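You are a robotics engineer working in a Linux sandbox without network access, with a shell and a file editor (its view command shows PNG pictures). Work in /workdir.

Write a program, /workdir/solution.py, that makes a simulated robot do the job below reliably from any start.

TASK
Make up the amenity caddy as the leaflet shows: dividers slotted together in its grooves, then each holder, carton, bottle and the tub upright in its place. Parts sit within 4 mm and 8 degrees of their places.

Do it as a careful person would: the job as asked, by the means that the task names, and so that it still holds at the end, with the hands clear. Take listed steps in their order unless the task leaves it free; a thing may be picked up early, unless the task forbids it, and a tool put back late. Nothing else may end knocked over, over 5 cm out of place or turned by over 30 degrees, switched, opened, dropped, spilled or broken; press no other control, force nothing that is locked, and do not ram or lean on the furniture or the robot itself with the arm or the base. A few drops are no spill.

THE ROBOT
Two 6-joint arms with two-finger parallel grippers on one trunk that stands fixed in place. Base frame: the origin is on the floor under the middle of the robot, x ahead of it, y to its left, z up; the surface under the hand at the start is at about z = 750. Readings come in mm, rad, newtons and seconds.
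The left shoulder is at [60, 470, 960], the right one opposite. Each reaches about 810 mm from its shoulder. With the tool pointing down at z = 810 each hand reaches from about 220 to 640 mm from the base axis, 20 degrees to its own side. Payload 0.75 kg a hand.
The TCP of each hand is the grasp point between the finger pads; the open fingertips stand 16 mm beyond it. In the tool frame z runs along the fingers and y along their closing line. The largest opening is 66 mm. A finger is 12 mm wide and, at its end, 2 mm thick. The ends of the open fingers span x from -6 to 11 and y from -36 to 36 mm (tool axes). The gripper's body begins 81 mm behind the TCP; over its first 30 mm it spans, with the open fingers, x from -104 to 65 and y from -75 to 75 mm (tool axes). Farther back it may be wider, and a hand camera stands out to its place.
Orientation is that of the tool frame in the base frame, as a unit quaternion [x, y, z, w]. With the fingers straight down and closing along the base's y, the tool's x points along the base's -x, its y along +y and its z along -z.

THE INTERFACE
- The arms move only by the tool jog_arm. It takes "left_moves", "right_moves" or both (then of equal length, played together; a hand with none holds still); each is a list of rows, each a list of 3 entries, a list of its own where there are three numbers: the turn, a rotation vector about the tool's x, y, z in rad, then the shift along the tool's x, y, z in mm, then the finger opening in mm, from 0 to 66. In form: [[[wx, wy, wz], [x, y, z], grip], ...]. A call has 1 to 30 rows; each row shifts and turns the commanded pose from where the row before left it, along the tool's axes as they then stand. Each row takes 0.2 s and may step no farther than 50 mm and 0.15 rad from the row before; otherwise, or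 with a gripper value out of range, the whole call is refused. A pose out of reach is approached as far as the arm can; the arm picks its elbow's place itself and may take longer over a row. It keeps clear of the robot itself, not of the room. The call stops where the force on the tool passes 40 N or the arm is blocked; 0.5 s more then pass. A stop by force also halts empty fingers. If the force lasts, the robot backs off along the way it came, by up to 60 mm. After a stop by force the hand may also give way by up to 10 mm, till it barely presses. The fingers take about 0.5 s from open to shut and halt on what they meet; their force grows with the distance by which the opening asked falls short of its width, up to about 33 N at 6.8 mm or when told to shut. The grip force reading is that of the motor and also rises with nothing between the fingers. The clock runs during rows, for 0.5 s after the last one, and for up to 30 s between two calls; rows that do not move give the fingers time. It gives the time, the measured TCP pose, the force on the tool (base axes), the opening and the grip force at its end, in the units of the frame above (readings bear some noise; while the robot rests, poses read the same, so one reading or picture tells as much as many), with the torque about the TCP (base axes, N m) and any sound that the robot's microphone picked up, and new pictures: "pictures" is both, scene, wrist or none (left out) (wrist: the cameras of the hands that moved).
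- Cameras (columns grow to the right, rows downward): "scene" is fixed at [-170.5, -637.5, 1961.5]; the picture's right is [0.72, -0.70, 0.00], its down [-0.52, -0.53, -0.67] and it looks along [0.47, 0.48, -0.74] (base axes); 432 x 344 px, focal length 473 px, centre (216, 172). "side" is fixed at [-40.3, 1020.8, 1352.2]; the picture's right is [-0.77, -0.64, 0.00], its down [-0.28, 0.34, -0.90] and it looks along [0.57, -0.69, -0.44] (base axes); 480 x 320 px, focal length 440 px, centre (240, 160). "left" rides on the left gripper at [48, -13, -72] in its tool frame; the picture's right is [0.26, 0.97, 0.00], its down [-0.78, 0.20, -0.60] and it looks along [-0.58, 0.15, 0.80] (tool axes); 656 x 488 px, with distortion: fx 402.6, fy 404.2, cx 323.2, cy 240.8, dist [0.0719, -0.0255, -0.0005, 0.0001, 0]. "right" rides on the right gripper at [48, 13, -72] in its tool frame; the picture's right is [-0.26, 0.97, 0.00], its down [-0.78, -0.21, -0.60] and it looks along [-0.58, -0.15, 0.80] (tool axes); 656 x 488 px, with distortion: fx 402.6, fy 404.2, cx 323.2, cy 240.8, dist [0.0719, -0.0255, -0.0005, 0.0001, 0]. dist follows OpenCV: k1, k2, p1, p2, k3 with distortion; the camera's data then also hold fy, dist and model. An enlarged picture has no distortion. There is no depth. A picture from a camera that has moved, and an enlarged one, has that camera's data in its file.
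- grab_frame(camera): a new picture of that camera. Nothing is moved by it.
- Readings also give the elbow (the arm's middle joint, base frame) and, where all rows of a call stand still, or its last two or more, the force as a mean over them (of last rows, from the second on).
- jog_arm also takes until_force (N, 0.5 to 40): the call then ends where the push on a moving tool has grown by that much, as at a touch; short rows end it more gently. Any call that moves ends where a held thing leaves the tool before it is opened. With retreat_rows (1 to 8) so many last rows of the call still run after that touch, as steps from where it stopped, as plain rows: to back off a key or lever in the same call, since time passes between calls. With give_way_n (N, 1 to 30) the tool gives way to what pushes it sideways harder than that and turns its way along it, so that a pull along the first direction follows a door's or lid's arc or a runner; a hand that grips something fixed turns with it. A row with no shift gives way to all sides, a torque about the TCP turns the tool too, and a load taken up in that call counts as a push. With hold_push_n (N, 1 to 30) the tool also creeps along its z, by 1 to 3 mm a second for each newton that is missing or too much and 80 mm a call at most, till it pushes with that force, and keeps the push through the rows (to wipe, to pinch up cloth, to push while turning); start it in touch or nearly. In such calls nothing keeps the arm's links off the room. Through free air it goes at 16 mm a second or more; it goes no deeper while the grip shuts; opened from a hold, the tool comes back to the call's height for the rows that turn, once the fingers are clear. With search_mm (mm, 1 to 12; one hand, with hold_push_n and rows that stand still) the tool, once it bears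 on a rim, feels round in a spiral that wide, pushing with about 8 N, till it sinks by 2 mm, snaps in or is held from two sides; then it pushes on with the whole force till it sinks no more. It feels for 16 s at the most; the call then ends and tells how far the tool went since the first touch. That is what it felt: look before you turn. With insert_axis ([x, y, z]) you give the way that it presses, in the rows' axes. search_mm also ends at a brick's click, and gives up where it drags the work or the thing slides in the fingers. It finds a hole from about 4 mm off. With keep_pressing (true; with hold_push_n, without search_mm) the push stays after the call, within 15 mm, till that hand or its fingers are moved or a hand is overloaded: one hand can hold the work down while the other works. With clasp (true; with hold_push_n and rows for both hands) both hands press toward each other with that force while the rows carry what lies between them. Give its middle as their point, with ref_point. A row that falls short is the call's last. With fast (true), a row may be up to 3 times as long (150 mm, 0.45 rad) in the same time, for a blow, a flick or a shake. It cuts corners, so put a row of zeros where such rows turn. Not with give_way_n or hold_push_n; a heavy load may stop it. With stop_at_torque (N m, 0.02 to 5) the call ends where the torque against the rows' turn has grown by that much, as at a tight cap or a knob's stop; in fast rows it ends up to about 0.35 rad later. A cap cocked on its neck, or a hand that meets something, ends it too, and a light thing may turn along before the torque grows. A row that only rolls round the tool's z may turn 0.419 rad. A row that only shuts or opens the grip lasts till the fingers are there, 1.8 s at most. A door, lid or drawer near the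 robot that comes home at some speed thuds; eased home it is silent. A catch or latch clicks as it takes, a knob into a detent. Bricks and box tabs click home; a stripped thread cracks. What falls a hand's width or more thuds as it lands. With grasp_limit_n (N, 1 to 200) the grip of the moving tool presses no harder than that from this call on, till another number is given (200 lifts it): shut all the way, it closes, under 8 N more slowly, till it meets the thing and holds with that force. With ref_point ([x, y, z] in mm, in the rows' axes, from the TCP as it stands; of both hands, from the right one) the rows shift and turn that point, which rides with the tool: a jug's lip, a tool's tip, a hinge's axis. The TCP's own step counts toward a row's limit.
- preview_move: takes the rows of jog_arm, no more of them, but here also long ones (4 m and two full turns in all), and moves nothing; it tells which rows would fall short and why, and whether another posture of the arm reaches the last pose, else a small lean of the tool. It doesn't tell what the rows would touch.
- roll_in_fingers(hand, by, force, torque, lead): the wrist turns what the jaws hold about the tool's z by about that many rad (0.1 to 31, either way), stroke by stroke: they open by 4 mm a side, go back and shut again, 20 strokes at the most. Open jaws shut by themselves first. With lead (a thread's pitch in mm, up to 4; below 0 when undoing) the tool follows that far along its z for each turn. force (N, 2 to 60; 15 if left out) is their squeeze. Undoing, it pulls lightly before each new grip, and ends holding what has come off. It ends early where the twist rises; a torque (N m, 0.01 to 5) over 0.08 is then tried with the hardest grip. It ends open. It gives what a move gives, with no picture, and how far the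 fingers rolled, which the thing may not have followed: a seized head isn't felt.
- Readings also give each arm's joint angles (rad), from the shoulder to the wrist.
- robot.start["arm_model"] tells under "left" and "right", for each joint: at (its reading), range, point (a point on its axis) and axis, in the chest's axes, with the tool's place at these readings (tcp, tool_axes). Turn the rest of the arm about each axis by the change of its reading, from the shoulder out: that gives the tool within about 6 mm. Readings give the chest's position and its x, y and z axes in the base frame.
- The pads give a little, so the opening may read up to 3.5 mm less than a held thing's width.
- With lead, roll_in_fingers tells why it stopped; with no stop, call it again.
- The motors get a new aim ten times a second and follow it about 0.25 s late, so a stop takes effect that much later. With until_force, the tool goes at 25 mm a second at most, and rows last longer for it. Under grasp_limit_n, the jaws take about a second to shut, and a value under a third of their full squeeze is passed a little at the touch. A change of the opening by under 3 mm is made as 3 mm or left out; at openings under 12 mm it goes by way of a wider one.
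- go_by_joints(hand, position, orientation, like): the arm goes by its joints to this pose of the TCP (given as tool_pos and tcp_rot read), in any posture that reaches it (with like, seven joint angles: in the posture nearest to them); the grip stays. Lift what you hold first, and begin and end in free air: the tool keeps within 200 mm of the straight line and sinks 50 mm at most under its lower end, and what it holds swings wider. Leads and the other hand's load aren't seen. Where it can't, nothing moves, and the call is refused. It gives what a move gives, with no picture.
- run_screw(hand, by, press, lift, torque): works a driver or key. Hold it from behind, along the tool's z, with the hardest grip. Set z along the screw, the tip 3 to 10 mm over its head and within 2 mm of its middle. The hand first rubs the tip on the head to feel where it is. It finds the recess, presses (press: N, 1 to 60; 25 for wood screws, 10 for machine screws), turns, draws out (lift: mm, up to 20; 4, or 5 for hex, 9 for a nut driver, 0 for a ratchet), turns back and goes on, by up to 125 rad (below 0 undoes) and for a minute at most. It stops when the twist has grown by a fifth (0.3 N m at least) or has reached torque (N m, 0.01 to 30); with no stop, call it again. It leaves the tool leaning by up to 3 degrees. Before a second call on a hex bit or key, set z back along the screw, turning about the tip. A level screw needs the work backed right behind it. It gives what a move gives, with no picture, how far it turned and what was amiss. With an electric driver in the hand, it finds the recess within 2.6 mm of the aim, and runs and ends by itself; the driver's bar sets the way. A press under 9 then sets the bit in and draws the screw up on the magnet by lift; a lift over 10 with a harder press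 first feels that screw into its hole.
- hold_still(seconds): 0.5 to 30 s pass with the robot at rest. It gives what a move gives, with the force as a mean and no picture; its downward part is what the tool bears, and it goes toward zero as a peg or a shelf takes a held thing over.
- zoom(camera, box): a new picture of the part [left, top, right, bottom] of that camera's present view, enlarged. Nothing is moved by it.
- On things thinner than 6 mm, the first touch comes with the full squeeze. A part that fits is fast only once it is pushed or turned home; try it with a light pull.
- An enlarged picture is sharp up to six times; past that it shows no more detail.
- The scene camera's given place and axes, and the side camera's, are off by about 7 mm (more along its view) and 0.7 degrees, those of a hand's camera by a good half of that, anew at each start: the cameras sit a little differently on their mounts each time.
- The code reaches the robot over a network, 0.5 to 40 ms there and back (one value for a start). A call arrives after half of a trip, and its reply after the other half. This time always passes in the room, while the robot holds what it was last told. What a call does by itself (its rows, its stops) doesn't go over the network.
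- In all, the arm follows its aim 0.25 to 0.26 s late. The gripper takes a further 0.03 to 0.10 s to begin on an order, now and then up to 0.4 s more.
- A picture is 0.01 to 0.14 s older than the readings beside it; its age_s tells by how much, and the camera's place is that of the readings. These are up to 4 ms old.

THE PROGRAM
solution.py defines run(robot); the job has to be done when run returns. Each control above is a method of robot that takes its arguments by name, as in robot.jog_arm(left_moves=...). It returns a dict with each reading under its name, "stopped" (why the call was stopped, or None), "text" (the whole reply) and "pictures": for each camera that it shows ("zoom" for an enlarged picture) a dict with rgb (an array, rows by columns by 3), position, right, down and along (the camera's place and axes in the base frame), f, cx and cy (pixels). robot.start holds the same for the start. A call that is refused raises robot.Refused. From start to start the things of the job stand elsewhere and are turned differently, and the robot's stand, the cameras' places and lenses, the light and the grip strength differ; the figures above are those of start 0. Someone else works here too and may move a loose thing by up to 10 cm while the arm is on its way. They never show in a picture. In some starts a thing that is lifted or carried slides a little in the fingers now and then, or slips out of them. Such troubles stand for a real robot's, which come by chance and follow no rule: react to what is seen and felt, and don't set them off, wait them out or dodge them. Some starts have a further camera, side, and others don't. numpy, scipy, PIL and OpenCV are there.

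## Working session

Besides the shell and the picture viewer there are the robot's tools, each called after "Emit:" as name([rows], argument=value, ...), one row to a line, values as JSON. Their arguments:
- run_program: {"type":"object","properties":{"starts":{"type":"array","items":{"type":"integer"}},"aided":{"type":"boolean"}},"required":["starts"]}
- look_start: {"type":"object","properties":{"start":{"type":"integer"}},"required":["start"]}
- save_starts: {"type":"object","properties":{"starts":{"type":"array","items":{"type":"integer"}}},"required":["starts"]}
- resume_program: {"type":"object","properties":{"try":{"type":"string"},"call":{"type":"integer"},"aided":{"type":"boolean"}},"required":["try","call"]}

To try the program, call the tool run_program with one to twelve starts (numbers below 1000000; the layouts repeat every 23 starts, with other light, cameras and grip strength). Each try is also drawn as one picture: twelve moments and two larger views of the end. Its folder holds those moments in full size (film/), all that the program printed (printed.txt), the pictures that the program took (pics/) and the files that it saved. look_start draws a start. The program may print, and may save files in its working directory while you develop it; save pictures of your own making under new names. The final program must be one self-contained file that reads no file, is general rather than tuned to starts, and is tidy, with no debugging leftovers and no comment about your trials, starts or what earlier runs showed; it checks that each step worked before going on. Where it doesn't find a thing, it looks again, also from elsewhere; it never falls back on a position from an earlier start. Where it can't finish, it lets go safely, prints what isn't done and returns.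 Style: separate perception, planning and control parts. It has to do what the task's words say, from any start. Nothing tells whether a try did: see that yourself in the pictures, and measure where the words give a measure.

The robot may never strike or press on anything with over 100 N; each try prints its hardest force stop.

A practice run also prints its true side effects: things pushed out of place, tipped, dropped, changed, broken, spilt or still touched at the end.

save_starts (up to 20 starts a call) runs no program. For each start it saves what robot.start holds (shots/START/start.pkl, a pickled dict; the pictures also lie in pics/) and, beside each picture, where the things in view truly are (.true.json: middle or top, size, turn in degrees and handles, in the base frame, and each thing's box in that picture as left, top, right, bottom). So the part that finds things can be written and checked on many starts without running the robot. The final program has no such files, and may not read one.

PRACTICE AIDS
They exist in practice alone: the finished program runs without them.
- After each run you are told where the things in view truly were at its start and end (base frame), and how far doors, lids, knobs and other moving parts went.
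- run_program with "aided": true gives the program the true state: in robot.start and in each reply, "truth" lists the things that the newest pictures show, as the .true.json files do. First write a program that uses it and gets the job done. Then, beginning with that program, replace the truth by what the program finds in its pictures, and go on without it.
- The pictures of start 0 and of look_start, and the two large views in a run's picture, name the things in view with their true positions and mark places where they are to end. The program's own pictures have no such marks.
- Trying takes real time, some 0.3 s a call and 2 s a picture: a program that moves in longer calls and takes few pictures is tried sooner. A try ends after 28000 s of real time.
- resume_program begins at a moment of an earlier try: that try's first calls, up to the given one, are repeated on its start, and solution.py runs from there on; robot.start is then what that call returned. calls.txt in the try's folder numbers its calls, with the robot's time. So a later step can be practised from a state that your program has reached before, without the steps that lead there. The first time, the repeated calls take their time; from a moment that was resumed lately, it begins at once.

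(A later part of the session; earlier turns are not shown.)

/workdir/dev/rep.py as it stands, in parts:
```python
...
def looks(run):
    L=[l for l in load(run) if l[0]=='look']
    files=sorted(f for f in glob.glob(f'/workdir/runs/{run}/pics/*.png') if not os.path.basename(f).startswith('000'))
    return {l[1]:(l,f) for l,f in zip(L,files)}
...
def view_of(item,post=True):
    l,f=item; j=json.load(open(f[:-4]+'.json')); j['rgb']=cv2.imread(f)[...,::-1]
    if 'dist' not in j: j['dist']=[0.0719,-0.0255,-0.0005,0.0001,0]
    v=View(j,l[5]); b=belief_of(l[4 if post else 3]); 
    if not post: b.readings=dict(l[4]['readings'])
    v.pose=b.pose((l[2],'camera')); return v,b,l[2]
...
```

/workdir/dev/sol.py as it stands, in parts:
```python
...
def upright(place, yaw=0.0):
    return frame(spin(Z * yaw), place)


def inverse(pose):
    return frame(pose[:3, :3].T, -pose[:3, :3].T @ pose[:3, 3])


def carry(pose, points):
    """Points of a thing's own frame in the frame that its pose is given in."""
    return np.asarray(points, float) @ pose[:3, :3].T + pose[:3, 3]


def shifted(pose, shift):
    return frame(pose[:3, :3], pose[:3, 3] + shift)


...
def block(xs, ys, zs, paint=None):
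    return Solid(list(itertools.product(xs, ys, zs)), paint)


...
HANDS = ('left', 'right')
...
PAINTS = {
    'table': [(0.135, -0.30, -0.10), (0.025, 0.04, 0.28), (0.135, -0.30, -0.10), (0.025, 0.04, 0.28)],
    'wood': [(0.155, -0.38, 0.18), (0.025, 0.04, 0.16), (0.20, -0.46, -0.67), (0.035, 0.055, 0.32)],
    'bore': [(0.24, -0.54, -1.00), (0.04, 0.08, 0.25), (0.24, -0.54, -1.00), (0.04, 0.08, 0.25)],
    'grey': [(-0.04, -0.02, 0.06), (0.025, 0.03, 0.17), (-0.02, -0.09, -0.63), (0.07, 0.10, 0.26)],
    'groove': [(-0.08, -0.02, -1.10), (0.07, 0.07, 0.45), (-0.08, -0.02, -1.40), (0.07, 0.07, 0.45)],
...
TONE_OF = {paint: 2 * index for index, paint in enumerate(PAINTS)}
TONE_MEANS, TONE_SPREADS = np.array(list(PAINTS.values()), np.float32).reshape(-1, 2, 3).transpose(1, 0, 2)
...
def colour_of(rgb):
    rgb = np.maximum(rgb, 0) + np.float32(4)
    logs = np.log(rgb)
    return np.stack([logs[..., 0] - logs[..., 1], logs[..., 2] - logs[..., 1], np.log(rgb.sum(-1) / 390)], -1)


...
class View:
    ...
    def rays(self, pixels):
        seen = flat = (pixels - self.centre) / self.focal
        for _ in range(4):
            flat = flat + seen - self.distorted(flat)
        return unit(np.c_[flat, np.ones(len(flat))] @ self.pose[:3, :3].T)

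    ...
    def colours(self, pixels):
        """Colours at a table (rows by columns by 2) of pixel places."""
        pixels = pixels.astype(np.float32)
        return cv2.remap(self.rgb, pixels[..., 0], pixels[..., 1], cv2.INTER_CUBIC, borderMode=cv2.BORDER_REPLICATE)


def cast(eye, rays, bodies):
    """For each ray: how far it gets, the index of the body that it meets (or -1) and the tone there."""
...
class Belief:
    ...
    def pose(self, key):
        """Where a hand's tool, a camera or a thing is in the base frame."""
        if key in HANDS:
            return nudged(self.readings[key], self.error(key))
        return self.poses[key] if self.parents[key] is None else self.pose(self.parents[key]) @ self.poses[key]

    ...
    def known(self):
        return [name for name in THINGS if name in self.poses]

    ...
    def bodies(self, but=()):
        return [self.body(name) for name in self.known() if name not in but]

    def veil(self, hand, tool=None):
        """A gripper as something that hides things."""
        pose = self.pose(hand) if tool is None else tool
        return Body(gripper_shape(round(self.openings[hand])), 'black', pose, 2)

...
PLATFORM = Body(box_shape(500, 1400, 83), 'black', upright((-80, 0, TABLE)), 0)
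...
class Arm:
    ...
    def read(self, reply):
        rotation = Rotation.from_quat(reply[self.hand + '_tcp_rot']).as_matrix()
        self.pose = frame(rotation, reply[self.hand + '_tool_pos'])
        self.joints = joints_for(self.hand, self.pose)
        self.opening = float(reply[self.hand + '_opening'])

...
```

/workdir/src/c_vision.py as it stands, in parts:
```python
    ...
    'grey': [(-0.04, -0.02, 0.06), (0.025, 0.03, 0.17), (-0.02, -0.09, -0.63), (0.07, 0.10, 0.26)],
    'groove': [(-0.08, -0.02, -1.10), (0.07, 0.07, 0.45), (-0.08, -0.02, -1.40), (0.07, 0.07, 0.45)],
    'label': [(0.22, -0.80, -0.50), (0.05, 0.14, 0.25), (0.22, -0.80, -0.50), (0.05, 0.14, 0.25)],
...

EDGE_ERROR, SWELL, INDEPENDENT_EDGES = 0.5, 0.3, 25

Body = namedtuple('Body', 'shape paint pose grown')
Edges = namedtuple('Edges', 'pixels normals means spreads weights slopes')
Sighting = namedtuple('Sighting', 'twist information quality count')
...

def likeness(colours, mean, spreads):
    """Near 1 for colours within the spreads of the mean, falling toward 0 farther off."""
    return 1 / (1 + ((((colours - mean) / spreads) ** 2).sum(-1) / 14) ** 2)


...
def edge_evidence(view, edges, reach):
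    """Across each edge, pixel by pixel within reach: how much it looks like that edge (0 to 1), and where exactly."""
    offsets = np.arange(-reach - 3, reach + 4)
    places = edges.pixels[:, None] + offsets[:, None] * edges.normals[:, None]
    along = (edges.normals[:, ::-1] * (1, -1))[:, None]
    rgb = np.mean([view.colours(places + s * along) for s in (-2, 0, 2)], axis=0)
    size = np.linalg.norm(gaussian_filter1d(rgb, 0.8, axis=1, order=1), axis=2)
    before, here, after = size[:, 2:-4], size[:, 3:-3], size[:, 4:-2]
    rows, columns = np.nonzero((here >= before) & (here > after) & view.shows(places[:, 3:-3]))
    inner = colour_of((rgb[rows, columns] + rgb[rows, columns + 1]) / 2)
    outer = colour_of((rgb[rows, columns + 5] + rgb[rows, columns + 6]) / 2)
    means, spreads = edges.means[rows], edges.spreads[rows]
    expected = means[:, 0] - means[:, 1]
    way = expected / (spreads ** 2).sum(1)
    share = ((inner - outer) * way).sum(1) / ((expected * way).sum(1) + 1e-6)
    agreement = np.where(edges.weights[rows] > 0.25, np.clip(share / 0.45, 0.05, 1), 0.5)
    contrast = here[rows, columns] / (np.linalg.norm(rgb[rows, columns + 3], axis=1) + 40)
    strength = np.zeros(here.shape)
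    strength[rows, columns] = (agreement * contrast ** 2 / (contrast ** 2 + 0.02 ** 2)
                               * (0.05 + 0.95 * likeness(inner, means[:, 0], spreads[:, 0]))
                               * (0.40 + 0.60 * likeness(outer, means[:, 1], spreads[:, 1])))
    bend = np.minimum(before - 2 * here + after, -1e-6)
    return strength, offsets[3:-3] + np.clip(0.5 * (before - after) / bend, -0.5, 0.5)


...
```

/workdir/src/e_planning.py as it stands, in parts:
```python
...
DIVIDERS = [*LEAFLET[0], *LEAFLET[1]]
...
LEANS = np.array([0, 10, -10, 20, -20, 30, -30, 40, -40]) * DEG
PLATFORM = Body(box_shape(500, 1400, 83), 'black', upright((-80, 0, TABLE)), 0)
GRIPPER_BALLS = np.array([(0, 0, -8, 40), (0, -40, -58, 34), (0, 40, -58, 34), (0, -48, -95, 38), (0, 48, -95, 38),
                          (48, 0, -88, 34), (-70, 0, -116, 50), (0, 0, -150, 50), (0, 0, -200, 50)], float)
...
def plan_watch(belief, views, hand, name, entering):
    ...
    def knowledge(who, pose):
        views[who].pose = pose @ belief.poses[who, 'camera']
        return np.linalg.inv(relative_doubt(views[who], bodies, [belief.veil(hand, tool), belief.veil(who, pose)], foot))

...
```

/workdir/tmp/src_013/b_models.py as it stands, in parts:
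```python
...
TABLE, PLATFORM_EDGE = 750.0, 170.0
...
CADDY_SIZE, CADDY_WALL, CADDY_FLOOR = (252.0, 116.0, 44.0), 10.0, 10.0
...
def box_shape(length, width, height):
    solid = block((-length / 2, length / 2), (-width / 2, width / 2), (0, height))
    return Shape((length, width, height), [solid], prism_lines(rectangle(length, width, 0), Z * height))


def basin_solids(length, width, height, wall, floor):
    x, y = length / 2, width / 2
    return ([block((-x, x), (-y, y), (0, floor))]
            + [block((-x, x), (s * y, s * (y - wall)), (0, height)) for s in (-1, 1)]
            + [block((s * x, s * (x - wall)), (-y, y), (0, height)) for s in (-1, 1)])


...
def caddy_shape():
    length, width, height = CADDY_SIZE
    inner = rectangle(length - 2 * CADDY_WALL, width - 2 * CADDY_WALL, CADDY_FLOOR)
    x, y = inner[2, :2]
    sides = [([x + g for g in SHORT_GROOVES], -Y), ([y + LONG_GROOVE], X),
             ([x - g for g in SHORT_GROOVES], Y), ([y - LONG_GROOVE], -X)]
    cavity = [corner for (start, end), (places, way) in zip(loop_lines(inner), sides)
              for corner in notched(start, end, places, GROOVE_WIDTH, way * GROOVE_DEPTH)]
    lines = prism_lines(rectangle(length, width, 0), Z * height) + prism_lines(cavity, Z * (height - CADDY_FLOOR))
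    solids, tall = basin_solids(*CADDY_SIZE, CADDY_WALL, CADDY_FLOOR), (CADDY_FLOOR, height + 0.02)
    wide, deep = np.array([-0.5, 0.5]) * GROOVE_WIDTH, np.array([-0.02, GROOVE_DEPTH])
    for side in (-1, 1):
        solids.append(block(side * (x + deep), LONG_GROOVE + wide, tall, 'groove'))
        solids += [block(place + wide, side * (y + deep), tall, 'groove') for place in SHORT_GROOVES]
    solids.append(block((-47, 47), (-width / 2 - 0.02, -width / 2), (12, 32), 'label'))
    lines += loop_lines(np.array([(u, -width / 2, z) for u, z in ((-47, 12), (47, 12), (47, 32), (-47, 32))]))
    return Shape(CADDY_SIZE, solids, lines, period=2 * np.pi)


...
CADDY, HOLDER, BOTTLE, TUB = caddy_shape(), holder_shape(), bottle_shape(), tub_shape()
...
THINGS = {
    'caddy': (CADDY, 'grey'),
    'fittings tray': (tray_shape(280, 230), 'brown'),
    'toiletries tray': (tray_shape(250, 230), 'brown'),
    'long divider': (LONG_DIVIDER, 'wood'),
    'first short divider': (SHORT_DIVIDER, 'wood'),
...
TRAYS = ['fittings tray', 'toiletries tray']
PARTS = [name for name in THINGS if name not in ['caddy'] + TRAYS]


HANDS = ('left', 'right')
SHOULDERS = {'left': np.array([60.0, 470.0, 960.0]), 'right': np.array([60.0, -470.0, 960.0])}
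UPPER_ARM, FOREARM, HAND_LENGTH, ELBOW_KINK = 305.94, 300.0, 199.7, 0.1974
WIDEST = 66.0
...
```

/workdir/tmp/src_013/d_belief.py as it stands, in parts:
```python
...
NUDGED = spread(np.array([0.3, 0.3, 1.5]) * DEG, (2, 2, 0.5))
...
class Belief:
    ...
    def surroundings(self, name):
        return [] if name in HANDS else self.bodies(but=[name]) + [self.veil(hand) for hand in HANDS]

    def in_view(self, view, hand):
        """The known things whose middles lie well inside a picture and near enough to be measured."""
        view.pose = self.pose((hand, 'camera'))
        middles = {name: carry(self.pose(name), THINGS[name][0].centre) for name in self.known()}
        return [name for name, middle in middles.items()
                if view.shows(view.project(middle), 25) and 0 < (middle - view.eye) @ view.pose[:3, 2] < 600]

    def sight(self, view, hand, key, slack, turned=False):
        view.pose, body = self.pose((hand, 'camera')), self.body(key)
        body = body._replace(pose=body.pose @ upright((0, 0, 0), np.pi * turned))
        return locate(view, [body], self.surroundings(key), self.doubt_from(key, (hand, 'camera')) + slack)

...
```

View /workdir/tmp/a.jpg

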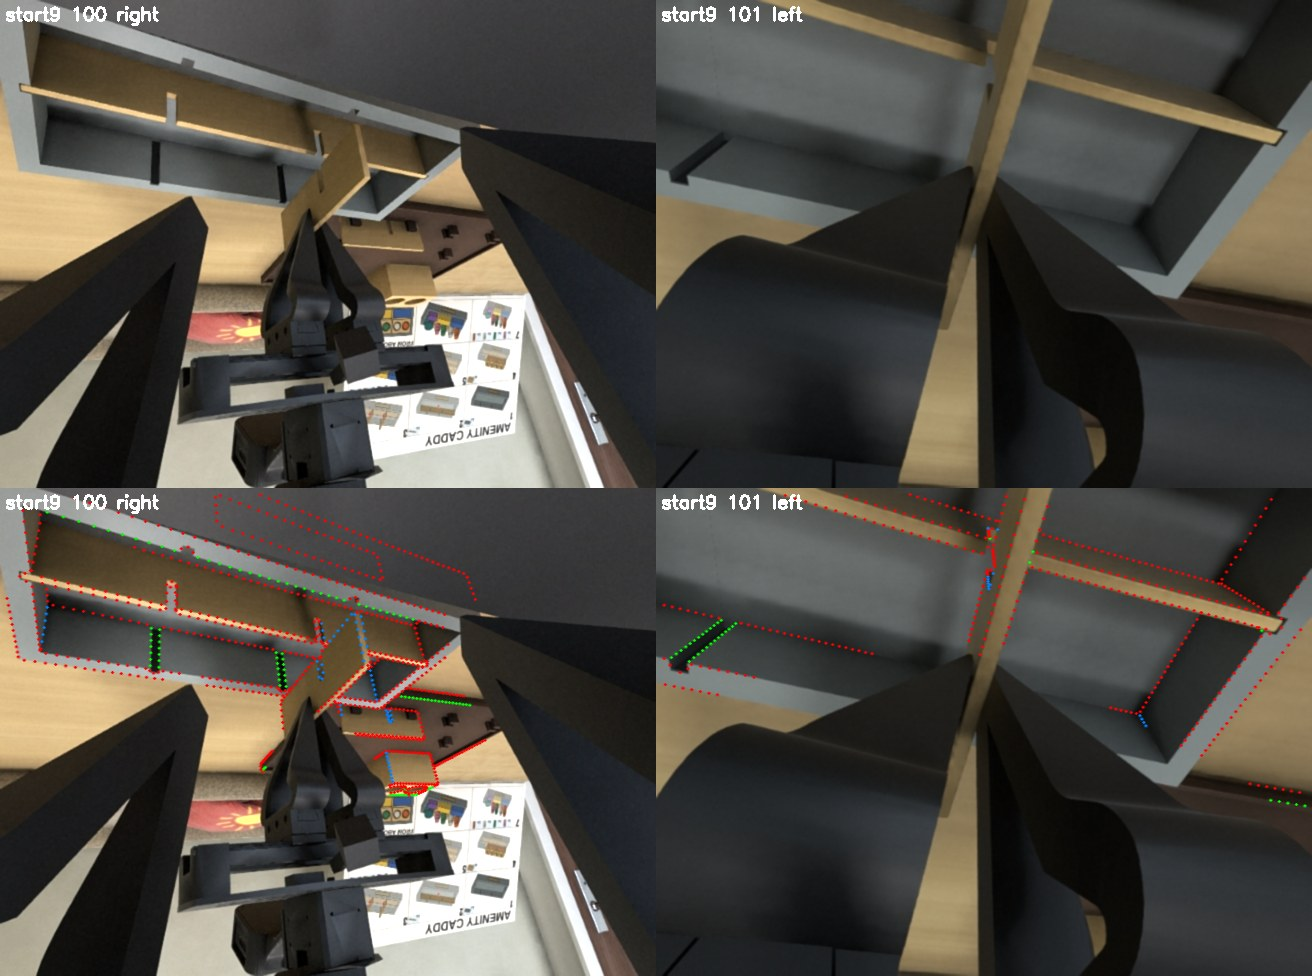

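```bash
cd /workdir; cat > tmp/c9.py <<'E'
import sys; sys.path.insert(0,'dev')
from rep import *
# colour statistics per (thing paint, facing, low/inside)
from collections import defaultdict
S=defaultdict(list)
for run in ['013_start0','013_start3','013_start9']:
    LL=looks(run)
    for c in list(LL)[8::2]:
        v,b,h=view_of(LL[c])
        if 'caddy' not in b.poses: continue
        px=np.dstack(np.meshgrid(np.arange(8.,650,7),np.arange(8.,480,7))).reshape(-1,2)
        names=b.known(); bodies=b.bodies()+[b.veil(x) for x in HANDS]+[PLATFORM._replace(grown=5)]
        r=v.rays(px); d,m,t=cast(v.eye,r,bodies); ok=np.ones(len(px),bool)
        for o in ((4,0),(-4,0),(0,4),(0,-4)):
            d2,m2,t2=cast(v.eye,v.rays(px+o),bodies); ok&=(m2==m)&(t2==t)
        col=colour_of(v.colours(px[None])[0]); P=v.eye+r*np.where(np.isfinite(d),d,0)[:,None]
        L=carry(inverse(b.pose('caddy')),P); ins=(np.abs(L[:,0])<116.5)&(np.abs(L[:,1])<48.5)&(L[:,2]<43)
        for i in np.flatnonzero(ok&(m>=0)&(m<len(names))):
            S[(list(PAINTS)[t[i]//2],t[i]%2,bool(ins[i]))].append(col[i])
for k in sorted(S):
    a=np.array(S[k]); 
    if len(a)>100: print(k,len(a),np.median(a,0),(np.percentile(a,90,0)-np.percentile(a,10,0))/2.56,'model',TONE_MEANS[TONE_OF[k[0]]+k[1]],TONE_SPREADS[TONE_OF[k[0]]+k[1]])
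E
OMP_NUM_THREADS=1 python3 tmp/c9.py
```

```text
('blue', np.int64(0), False) 7861 [-0.39  0.42 -0.44] [0.05 0.03 0.41] model [-0.37  0.4  -0.12] [0.05 0.05 0.14]
('blue', np.int64(1), False) 4150 [-0.38  0.38 -0.97] [0.2  0.16 0.42] model [-0.35  0.37 -0.63] [0.09 0.08 0.26]
('bore', np.int64(0), False) 14445 [ 0.24 -0.54 -1.29] [0.06 0.14 0.45] model [ 0.24 -0.54 -1.  ] [0.04 0.08 0.25]
('brown', np.int64(0), False) 52960 [ 0.18 -0.13 -0.74] [0.04 0.04 0.27] model [ 0.17 -0.13 -0.85] [0.04 0.05 0.27]
('brown', np.int64(1), False) 1245 [ 0.23 -0.26 -1.38] [0.05 0.08 0.29] model [ 0.22 -0.24 -1.2 ] [0.05 0.07 0.3 ]
('green', np.int64(0), False) 965 [-0.58 -0.35 -0.62] [0.1  0.05 0.26] model [-0.68 -0.43 -0.44] [0.05 0.05 0.14]
('green', np.int64(1), False) 3149 [-0.7  -0.46 -0.91] [0.18 0.07 0.31] model [-0.8  -0.46 -1.05] [0.11 0.08 0.29]
('grey', np.int64(0), False) 13185 [-0.04 -0.01 -0.09] [0.02 0.02 0.25] model [-0.04 -0.02  0.06] [0.03 0.03 0.17]
('grey', np.int64(0), True) 32756 [-0.03 -0.02 -0.45] [0.02 0.04 0.47] model [-0.04 -0.02  0.06] [0.03 0.03 0.17]
('grey', np.int64(1), False) 6611 [ 0.05 -0.16 -0.7 ] [0.04 0.1  0.25] model [-0.02 -0.09 -0.63] [0.07 0.1  0.26]
('grey', np.int64(1), True) 15021 [-0.04 -0.06 -1.07] [0.04 0.06 0.32] model [-0.02 -0.09 -0.63] [0.07 0.1  0.26]
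('groove', np.int64(1), True) 118 [-0.07  0.01 -1.66] [0.05 0.04 0.49] model [-0.08 -0.02 -1.4 ] [0.07 0.07 0.45]
('label', np.int64(1), False) 495 [ 0.03 -0.04 -0.73] [0.11 0.34 0.28] model [ 0.22 -0.8  -0.5 ] [0.05 0.14 0.25]
('orange', np.int64(0), False) 874 [ 0.53 -0.63 -0.33] [0.06 0.15 0.19] model [ 0.57 -0.8  -0.12] [0.04 0.09 0.15]
('orange', np.int64(1), False) 5237 [ 0.59 -0.95 -0.76] [0.05 0.22 0.33] model [ 0.6  -1.05 -0.8 ] [0.06 0.22 0.33]
('pink', np.int64(0), False) 1099 [0.4  0.12 0.01] [0.04 0.02 0.26] model [0.42 0.11 0.2 ] [0.03 0.04 0.14]
('pink', np.int64(1), False) 4220 [ 0.45  0.12 -0.43] [0.06 0.07 0.39] model [ 0.47  0.13 -0.48] [0.06 0.06 0.32]
('purple', np.int64(0), False) 5035 [ 0.28  0.5  -0.19] [0.02 0.06 0.26] model [0.27 0.47 0.03] [0.03 0.05 0.15]
('purple', np.int64(1), False) 4159 [ 0.28  0.52 -0.72] [0.1  0.18 0.44] model [ 0.31  0.39 -0.9 ] [0.08 0.13 0.35]
('teal', np.int64(0), False) 10324 [-0.61 -0.01 -0.68] [0.17 0.03 0.3 ] model [-0.63 -0.01 -0.37] [0.09 0.04 0.16]
('teal', np.int64(1), False) 4313 [-0.5  -0.1  -1.04] [0.29 0.12 0.45] model [-0.86  0.02 -1.1 ] [0.19 0.05 0.31]
('teal', np.int64(1), True) 107 [-0.18 -0.05 -1.15] [0.15 0.06 0.52] model [-0.86  0.02 -1.1 ] [0.19 0.05 0.31]
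('white', np.int64(0), False) 878 [ 0.01 -0.06  0.2 ] [0.01 0.01 0.25] model [ 0.02 -0.07  0.43] [0.03 0.03 0.13]
('white', np.int64(1), False) 4828 [ 0.04 -0.14 -0.27] [0.04 0.08 0.35] model [ 0.03 -0.06 -0.14] [0.05 0.05 0.29]
('wood', np.int64(0), False) 26635 [ 0.17 -0.39 -0.16] [0.02 0.04 0.36] model [ 0.16 -0.38  0.18] [0.03 0.04 0.16]
('wood', np.int64(0), True) 143 [ 0.16 -0.36 -0.04] [0.01 0.02 0.08] model [ 0.16 -0.38  0.18] [0.03 0.04 0.16]
('wood', np.int64(1), False) 7069 [ 0.18 -0.42 -0.56] [0.03 0.07 0.38] model [ 0.2  -0.46 -0.67] [0.04 0.05 0.32]
('wood', np.int64(1), True) 9604 [ 0.18 -0.41 -0.82] [0.04 0.08 0.31] model [ 0.2  -0.46 -0.67] [0.04 0.05 0.32]
('yellow', np.int64(0), False) 9598 [ 0.16 -0.87 -0.12] [0.03 0.09 0.4 ] model [ 0.15 -0.85  0.24] [0.03 0.08 0.14]
('yellow', np.int64(1), False) 3077 [ 0.17 -1.04 -0.61] [0.05 0.14 0.32] model [ 0.19 -1.05 -0.42] [0.04 0.11 0.33]
```

```bash
cd /workdir; cat > tmp/q1.py <<'E'
import sys; sys.path.insert(0,'dev')
from rep import *
from collections import defaultdict
S=defaultdict(list); N=defaultdict(list); rng=np.random.default_rng(0); bad=[]
for run in sys.argv[1:]:
    LL=looks(run)
    for c in list(LL)[::3]:
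        v,b,h=view_of(LL[c])
        for n in b.in_view(v,h):
            k=THINGS[n][1]+('D' if n in DIVIDERS else '')+('h' if b.parents[n] in HANDS else 'c' if b.parents[n] else '')
            if THINGS[n][0] is BOTTLE and n!='conditioner': k='bottle'+k[len(THINGS[n][1]):]
            if 'kit' in n or 'cap' in n or n=='soap': k='carton'+k[len(THINGS[n][1]):]
            s=b.sight(v,h,n,NUDGED)
            if s and s.count>=14:
                S[k].append(s.quality)
                if s.quality<.55: bad.append((run[4:],c,n[:9],round(s.quality,2),int(s.count)))
            if b.parents[n] is None:
                p=b.poses[n]; a=rng.uniform(0,6.28); b.poses[n]=shifted(p,rng.uniform(20,60)*np.array([np.cos(a),np.sin(a),0]))
                s=b.sight(v,h,n,NUDGED); b.poses[n]=p
                if s and s.count>=14: N[k].append(s.quality)
for k in sorted(S): print(f'{k:8}',len(S[k]),np.percentile(S[k],[1,10,50]),'neg',np.percentile(N[k],[50,90,99]) if N[k] else '')
print(len(bad),bad[:25])
E
(OMP_NUM_THREADS=1 python3 tmp/q1.py 013_start0 013_start9 > tmp/q_before.txt) & sleep 8
python3 - <<'E'
p='/workdir/src/c_vision.py'; s=open(p).read()
s=s.replace("""    'groove':""","""    'floor': [(-0.03, -0.02, -0.15), (0.025, 0.04, 0.40), (-0.02, -0.09, -0.63), (0.07, 0.10, 0.26)],
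    'groove':""")
s=s.replace('''def likeness(colours, mean, spreads):
    """Near 1 for colours within the spreads of the mean, falling toward 0 farther off."""
    return 1 / (1 + ((((colours - mean) / spreads) ** 2).sum(-1) / 14) ** 2)
''','''def likeness(colours, mean, spreads, shadow=0.0):
    """Near 1 for colours within the spreads of the mean, or darker by a shadow, falling toward 0 farther off."""
    offsets = colours - mean
    offsets[..., 2] -= np.clip(offsets[..., 2], -shadow, 0)
    return 1 / (1 + (((offsets / spreads) ** 2).sum(-1) / 14) ** 2)
''')
s=s.replace("likeness(inner, means[:, 0], spreads[:, 0])","likeness(inner, means[:, 0], spreads[:, 0], SHADOW)").replace("likeness(outer, means[:, 1], spreads[:, 1])","likeness(outer, means[:, 1], spreads[:, 1], SHADOW)")
s=s.replace("INDEPENDENT_EDGES = 0.5, 0.3, 25","INDEPENDENT_EDGES, SHADOW = 0.5, 0.3, 25, 0.35")
s=s.replace("Body = namedtuple('Body', 'shape paint pose grown')\n","")
open(p,'w').write(s)
p='/workdir/src/b_models.py'; s=open(p).read()
s=s.replace("def basin_solids(length, width, height, wall, floor):","def basin_solids(length, width, height, wall, floor, floor_paint=None):").replace("[block((-x, x), (-y, y), (0, floor))]","[block((-x, x), (-y, y), (0, floor), floor_paint)]")
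s=s.replace("basin_solids(*CADDY_SIZE, CADDY_WALL, CADDY_FLOOR), (","basin_solids(*CADDY_SIZE, CADDY_WALL, CADDY_FLOOR, 'floor'), (")
s=s.replace('''PARTS = [name for name in THINGS if name not in ['caddy'] + TRAYS]

''','''PARTS = [name for name in THINGS if name not in ['caddy'] + TRAYS]

# A shape at a pose. One that is grown by some mm is only known roughly: it hides things but has no edges to match.
Body = namedtuple('Body', 'shape paint pose grown')
PLATFORM = Body(box_shape(500, 1400, 83), 'black', upright((PLATFORM_EDGE - 250, 0, TABLE)), 6)
''')
open(p,'w').write(s)
p='/workdir/src/e_planning.py'; s=open(p).read()
s=s.replace("PLATFORM = Body(box_shape(500, 1400, 83), 'black', upright((-80, 0, TABLE)), 0)\n","")
s=s.replace("[belief.veil(hand, tool), belief.veil(who, pose)], foot","[belief.veil(hand, tool), belief.veil(who, pose), PLATFORM], foot")
open(p,'w').write(s)
p='/workdir/src/d_belief.py'; s=open(p).read()
s=s.replace("[self.veil(hand) for hand in HANDS]\n\n    def in_view","[self.veil(hand) for hand in HANDS] + [PLATFORM]\n\n    def in_view")
open(p,'w').write(s)
E
./build.sh; OMP_NUM_THREADS=1 python3 tmp/q1.py 013_start0 013_start9 > tmp/q_after.txt; wait; cat tmp/q_before.txt tmp/q_after.txt
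```

```text
bottle   16 [0.65 0.76 0.89] neg [0.03 0.61 0.87]
bottlec  15 [0.71 0.75 0.85] neg 
bottleh  11 [0.54 0.58 0.78] neg 
brown    51 [0.35 0.83 0.96] neg [0.12 0.66 0.95]
carton   23 [0.58 0.66 0.92] neg [0.01 0.11 0.23]
cartonc  35 [0.08 0.12 0.63] neg 
cartonh  11 [0.21 0.65 0.74] neg 
grey     67 [0.21 0.55 0.76] neg [0.06 0.39 0.63]
teal     4 [0.48 0.51 0.65] neg [0.04 0.33 0.4 ]
tealc    16 [0.48 0.6  0.83] neg 
tealh    4 [0.33 0.36 0.56] neg 
white    10 [0.56 0.66 0.88] neg [0.06 0.15 0.2 ]
whitec   9 [0.82 0.87 0.93] neg 
whiteh   3 [0.75 0.77 0.82] neg 
wood     15 [0.72 0.84 0.94] neg [0.09 0.49 0.67]
woodD    17 [0.63 0.76 0.84] neg [0.09 0.68 0.74]
woodDc   71 [0.11 0.56 0.8 ] neg 
woodDh   15 [0.56 0.63 0.81] neg 
woodc    64 [0.33 0.49 0.87] neg 
woodh    8 [0.75 0.75 0.83] neg 
44 [('start0', 105, 'first sho', np.float64(0.11), 42), ('start0', 149, 'first sho', np.float64(0.19), 27), ('start0', 168, 'first sho', np.float64(0.52), 56), ('start0', 197, 'tub', np.float64(0.48), 16), ('start0', 232, 'tub', np.float64(0.32), 147), ('start0', 259, 'caddy', np.float64(0.5), 234), ('start0', 269, 'second sh', np.float64(0.54), 25), ('start0', 317, 'caddy', np.float64(0.49), 198), ('start0', 321, 'dental ki', np.float64(0.16), 81), ('start0', 338, 'caddy', np.float64(0.2), 175), ('start0', 338, 'dental ki', np.float64(0.17), 42), ('start0', 396, 'shower ca', np.float64(0.5), 18), ('start0', 420, 'first sho', np.float64(0.39), 14), ('start0', 420, 'shower ca', np.float64(0.52), 21), ('start0', 437, 'first hol', np.float64(0.51), 25), ('start0', 437, 'dental ki', np.float64(0.51), 65), ('start0', 448, 'shower ge', np.float64(0.53), 51), ('start0', 466, 'first hol', np.float64(0.47), 36), ('start0', 478, 'first hol', np.float64(0.47), 31), ('start9', 136,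 'first sho', np.float64(0.55), 46), ('start9', 252, 'toiletrie', np.float64(0.04), 48), ('start9', 275, 'tub', np.float64(0.44), 113), ('start9', 342, 'first sho', np.float64(0.45), 19), ('start9', 342, 'shower ca', np.float64(0.23), 60), ('start9', 360, 'caddy', np.float64(0.22), 174)]
bottle   16 [0.68 0.78 0.88] neg [0.05 0.23 0.73]
bottlec  15 [0.71 0.74 0.87] neg 
bottleh  11 [0.58 0.6  0.8 ] neg 
brown    51 [0.35 0.85 0.97] neg [0.14 0.74 0.95]
carton   23 [0.58 0.68 0.93] neg [0.01 0.12 0.25]
cartonc  35 [0.13 0.17 0.68] neg 
cartonh  11 [0.24 0.68 0.8 ] neg 
grey     67 [0.57 0.73 0.85] neg [0.07 0.44 0.86]
teal     4 [0.48 0.52 0.66] neg [0.04 0.33 0.4 ]
tealc    16 [0.49 0.62 0.83] neg 
tealh    4 [0.36 0.4  0.6 ] neg 
white    10 [0.58 0.68 0.88] neg [0.07 0.16 0.22]
whitec   9 [0.91 0.92 0.94] neg 
whiteh   3 [0.8  0.81 0.85] neg 
wood     15 [0.73 0.84 0.96] neg [0.1  0.44 0.79]
woodD    17 [0.64 0.75 0.84] neg [0.09 0.69 0.75]
woodDc   71 [0.15 0.62 0.86] neg 
woodDh   15 [0.6  0.67 0.86] neg 
woodc    64 [0.36 0.54 0.88] neg 
woodh    8 [0.76 0.79 0.86] neg 
27 [('start0', 105, 'first sho', np.float64(0.16), 42), ('start0', 149, 'first sho', np.float64(0.25), 27), ('start0', 168, 'first sho', np.float64(0.54), 56), ('start0', 197, 'tub', np.float64(0.48), 16), ('start0', 232, 'tub', np.float64(0.36), 147), ('start0', 321, 'dental ki', np.float64(0.2), 81), ('start0', 338, 'caddy', np.float64(0.36), 91), ('start0', 338, 'dental ki', np.float64(0.22), 41), ('start0', 420, 'first sho', np.float64(0.42), 14), ('start0', 437, 'first hol', np.float64(0.54), 25), ('start0', 478, 'first hol', np.float64(0.51), 31), ('start9', 252, 'toiletrie', np.float64(0.05), 46), ('start9', 275, 'tub', np.float64(0.51), 113), ('start9', 342, 'shower ca', np.float64(0.27), 60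), ('start9', 360, 'tub', np.float64(0.47), 37), ('start9', 360, 'shower ca', np.float64(0.15), 33), ('start9', 430, 'first hol', np.float64(0.54), 29), ('start9', 430, 'shower ca', np.float64(0.12), 44), ('start9', 450, 'shower ca', np.float64(0.14), 55), ('start9', 454, 'first hol', np.float64(0.51), 29), ('start9', 467, 'second ho', np.float64(0.42), 40), ('start9', 467, 'shower ca', np.float64(0.14), 57), ('start9', 486, 'second ho', np.float64(0.4), 29), ('start9', 486, 'shower ca', np.float64(0.19), 54), ('start9', 502, 'second ho', np.float64(0.29), 65)]
```

```bash
cd /workdir; OMP_NUM_THREADS=1 python3 dev/rep.py 013_start0 232 215 013_start9 275 502 502r 013_start0 338 2>&1 | tail -3 || true; grep -n "look" runs/013_start0/log.txt | sed -n '60,70p' | cut -c1-100
```

```text
276:[212 284s] look r caddy+93/262 seho+95/94~3 fitr+97/36 lodi+88/87 fishdi+74/20 seshdi+97/44 fiho
277:[213 284s] look l caddy+78/234 seho+88/128 totr+93/117 seshdi? tub? deki+72/43 shca+92/53 soap? 
282:[215 288s] look r tub+89/99~9 totr+100/45 soap+100/34 shamp+88/66 condi? shge+91/49 lotio+86/50
284:[217 290s] look r tub+88/145 totr+100/55 soap+88/51 shamp+82/70 condi? shge?82/11 lotio+86/92
296:[228 306s] look l caddy+59/263~7 tub+69/51~4 totr+84/195~3 lodi+79/36 seshdi+91/16 seho+92/91 de
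297:[229 306s] look r caddy+62/91~3 tub!46/147 fitr+93/153~3 lodi+92/33 fishdi?71/10 seshdi+85/27 fi
300:[231 309s] look l caddy+68/185 tub+73/50~4 totr+85/167 lodi+79/36 seshdi+95/15 seho+91/91 deki+7
301:[232 309s] look r caddy+79/97 tub!33/147 lodi+83/28 fishdi? seshdi+91/42 fiho?100/12 seho+89/16
310:[240 319s] look l caddy+66/176 tub!46/24 totr+87/122 lodi+70/27 seshdi+94/14 seho+88/92 deki? sh
311:[241 319s] look r caddy+81/102 tub!34/121 lodi+72/25 fishdi? seshdi+95/29 fiho?100/12 seho+96/46
315:[244 322s] look l caddy+67/185 tub+89/50~2 totr+84/173 lodi+56/20 seshdi+93/14 seho+92/92~3 deki
```

```bash
cd /workdir; OMP_NUM_THREADS=1 python3 dev/rep.py 013_start0 232 231 013_start9 275 502 013_start0 338 013_start9 360; ls -la tmp/a.jpg
```

```text
-rw-r--r-- 1 agent agent 265410 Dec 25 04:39 tmp/a.jpg
```

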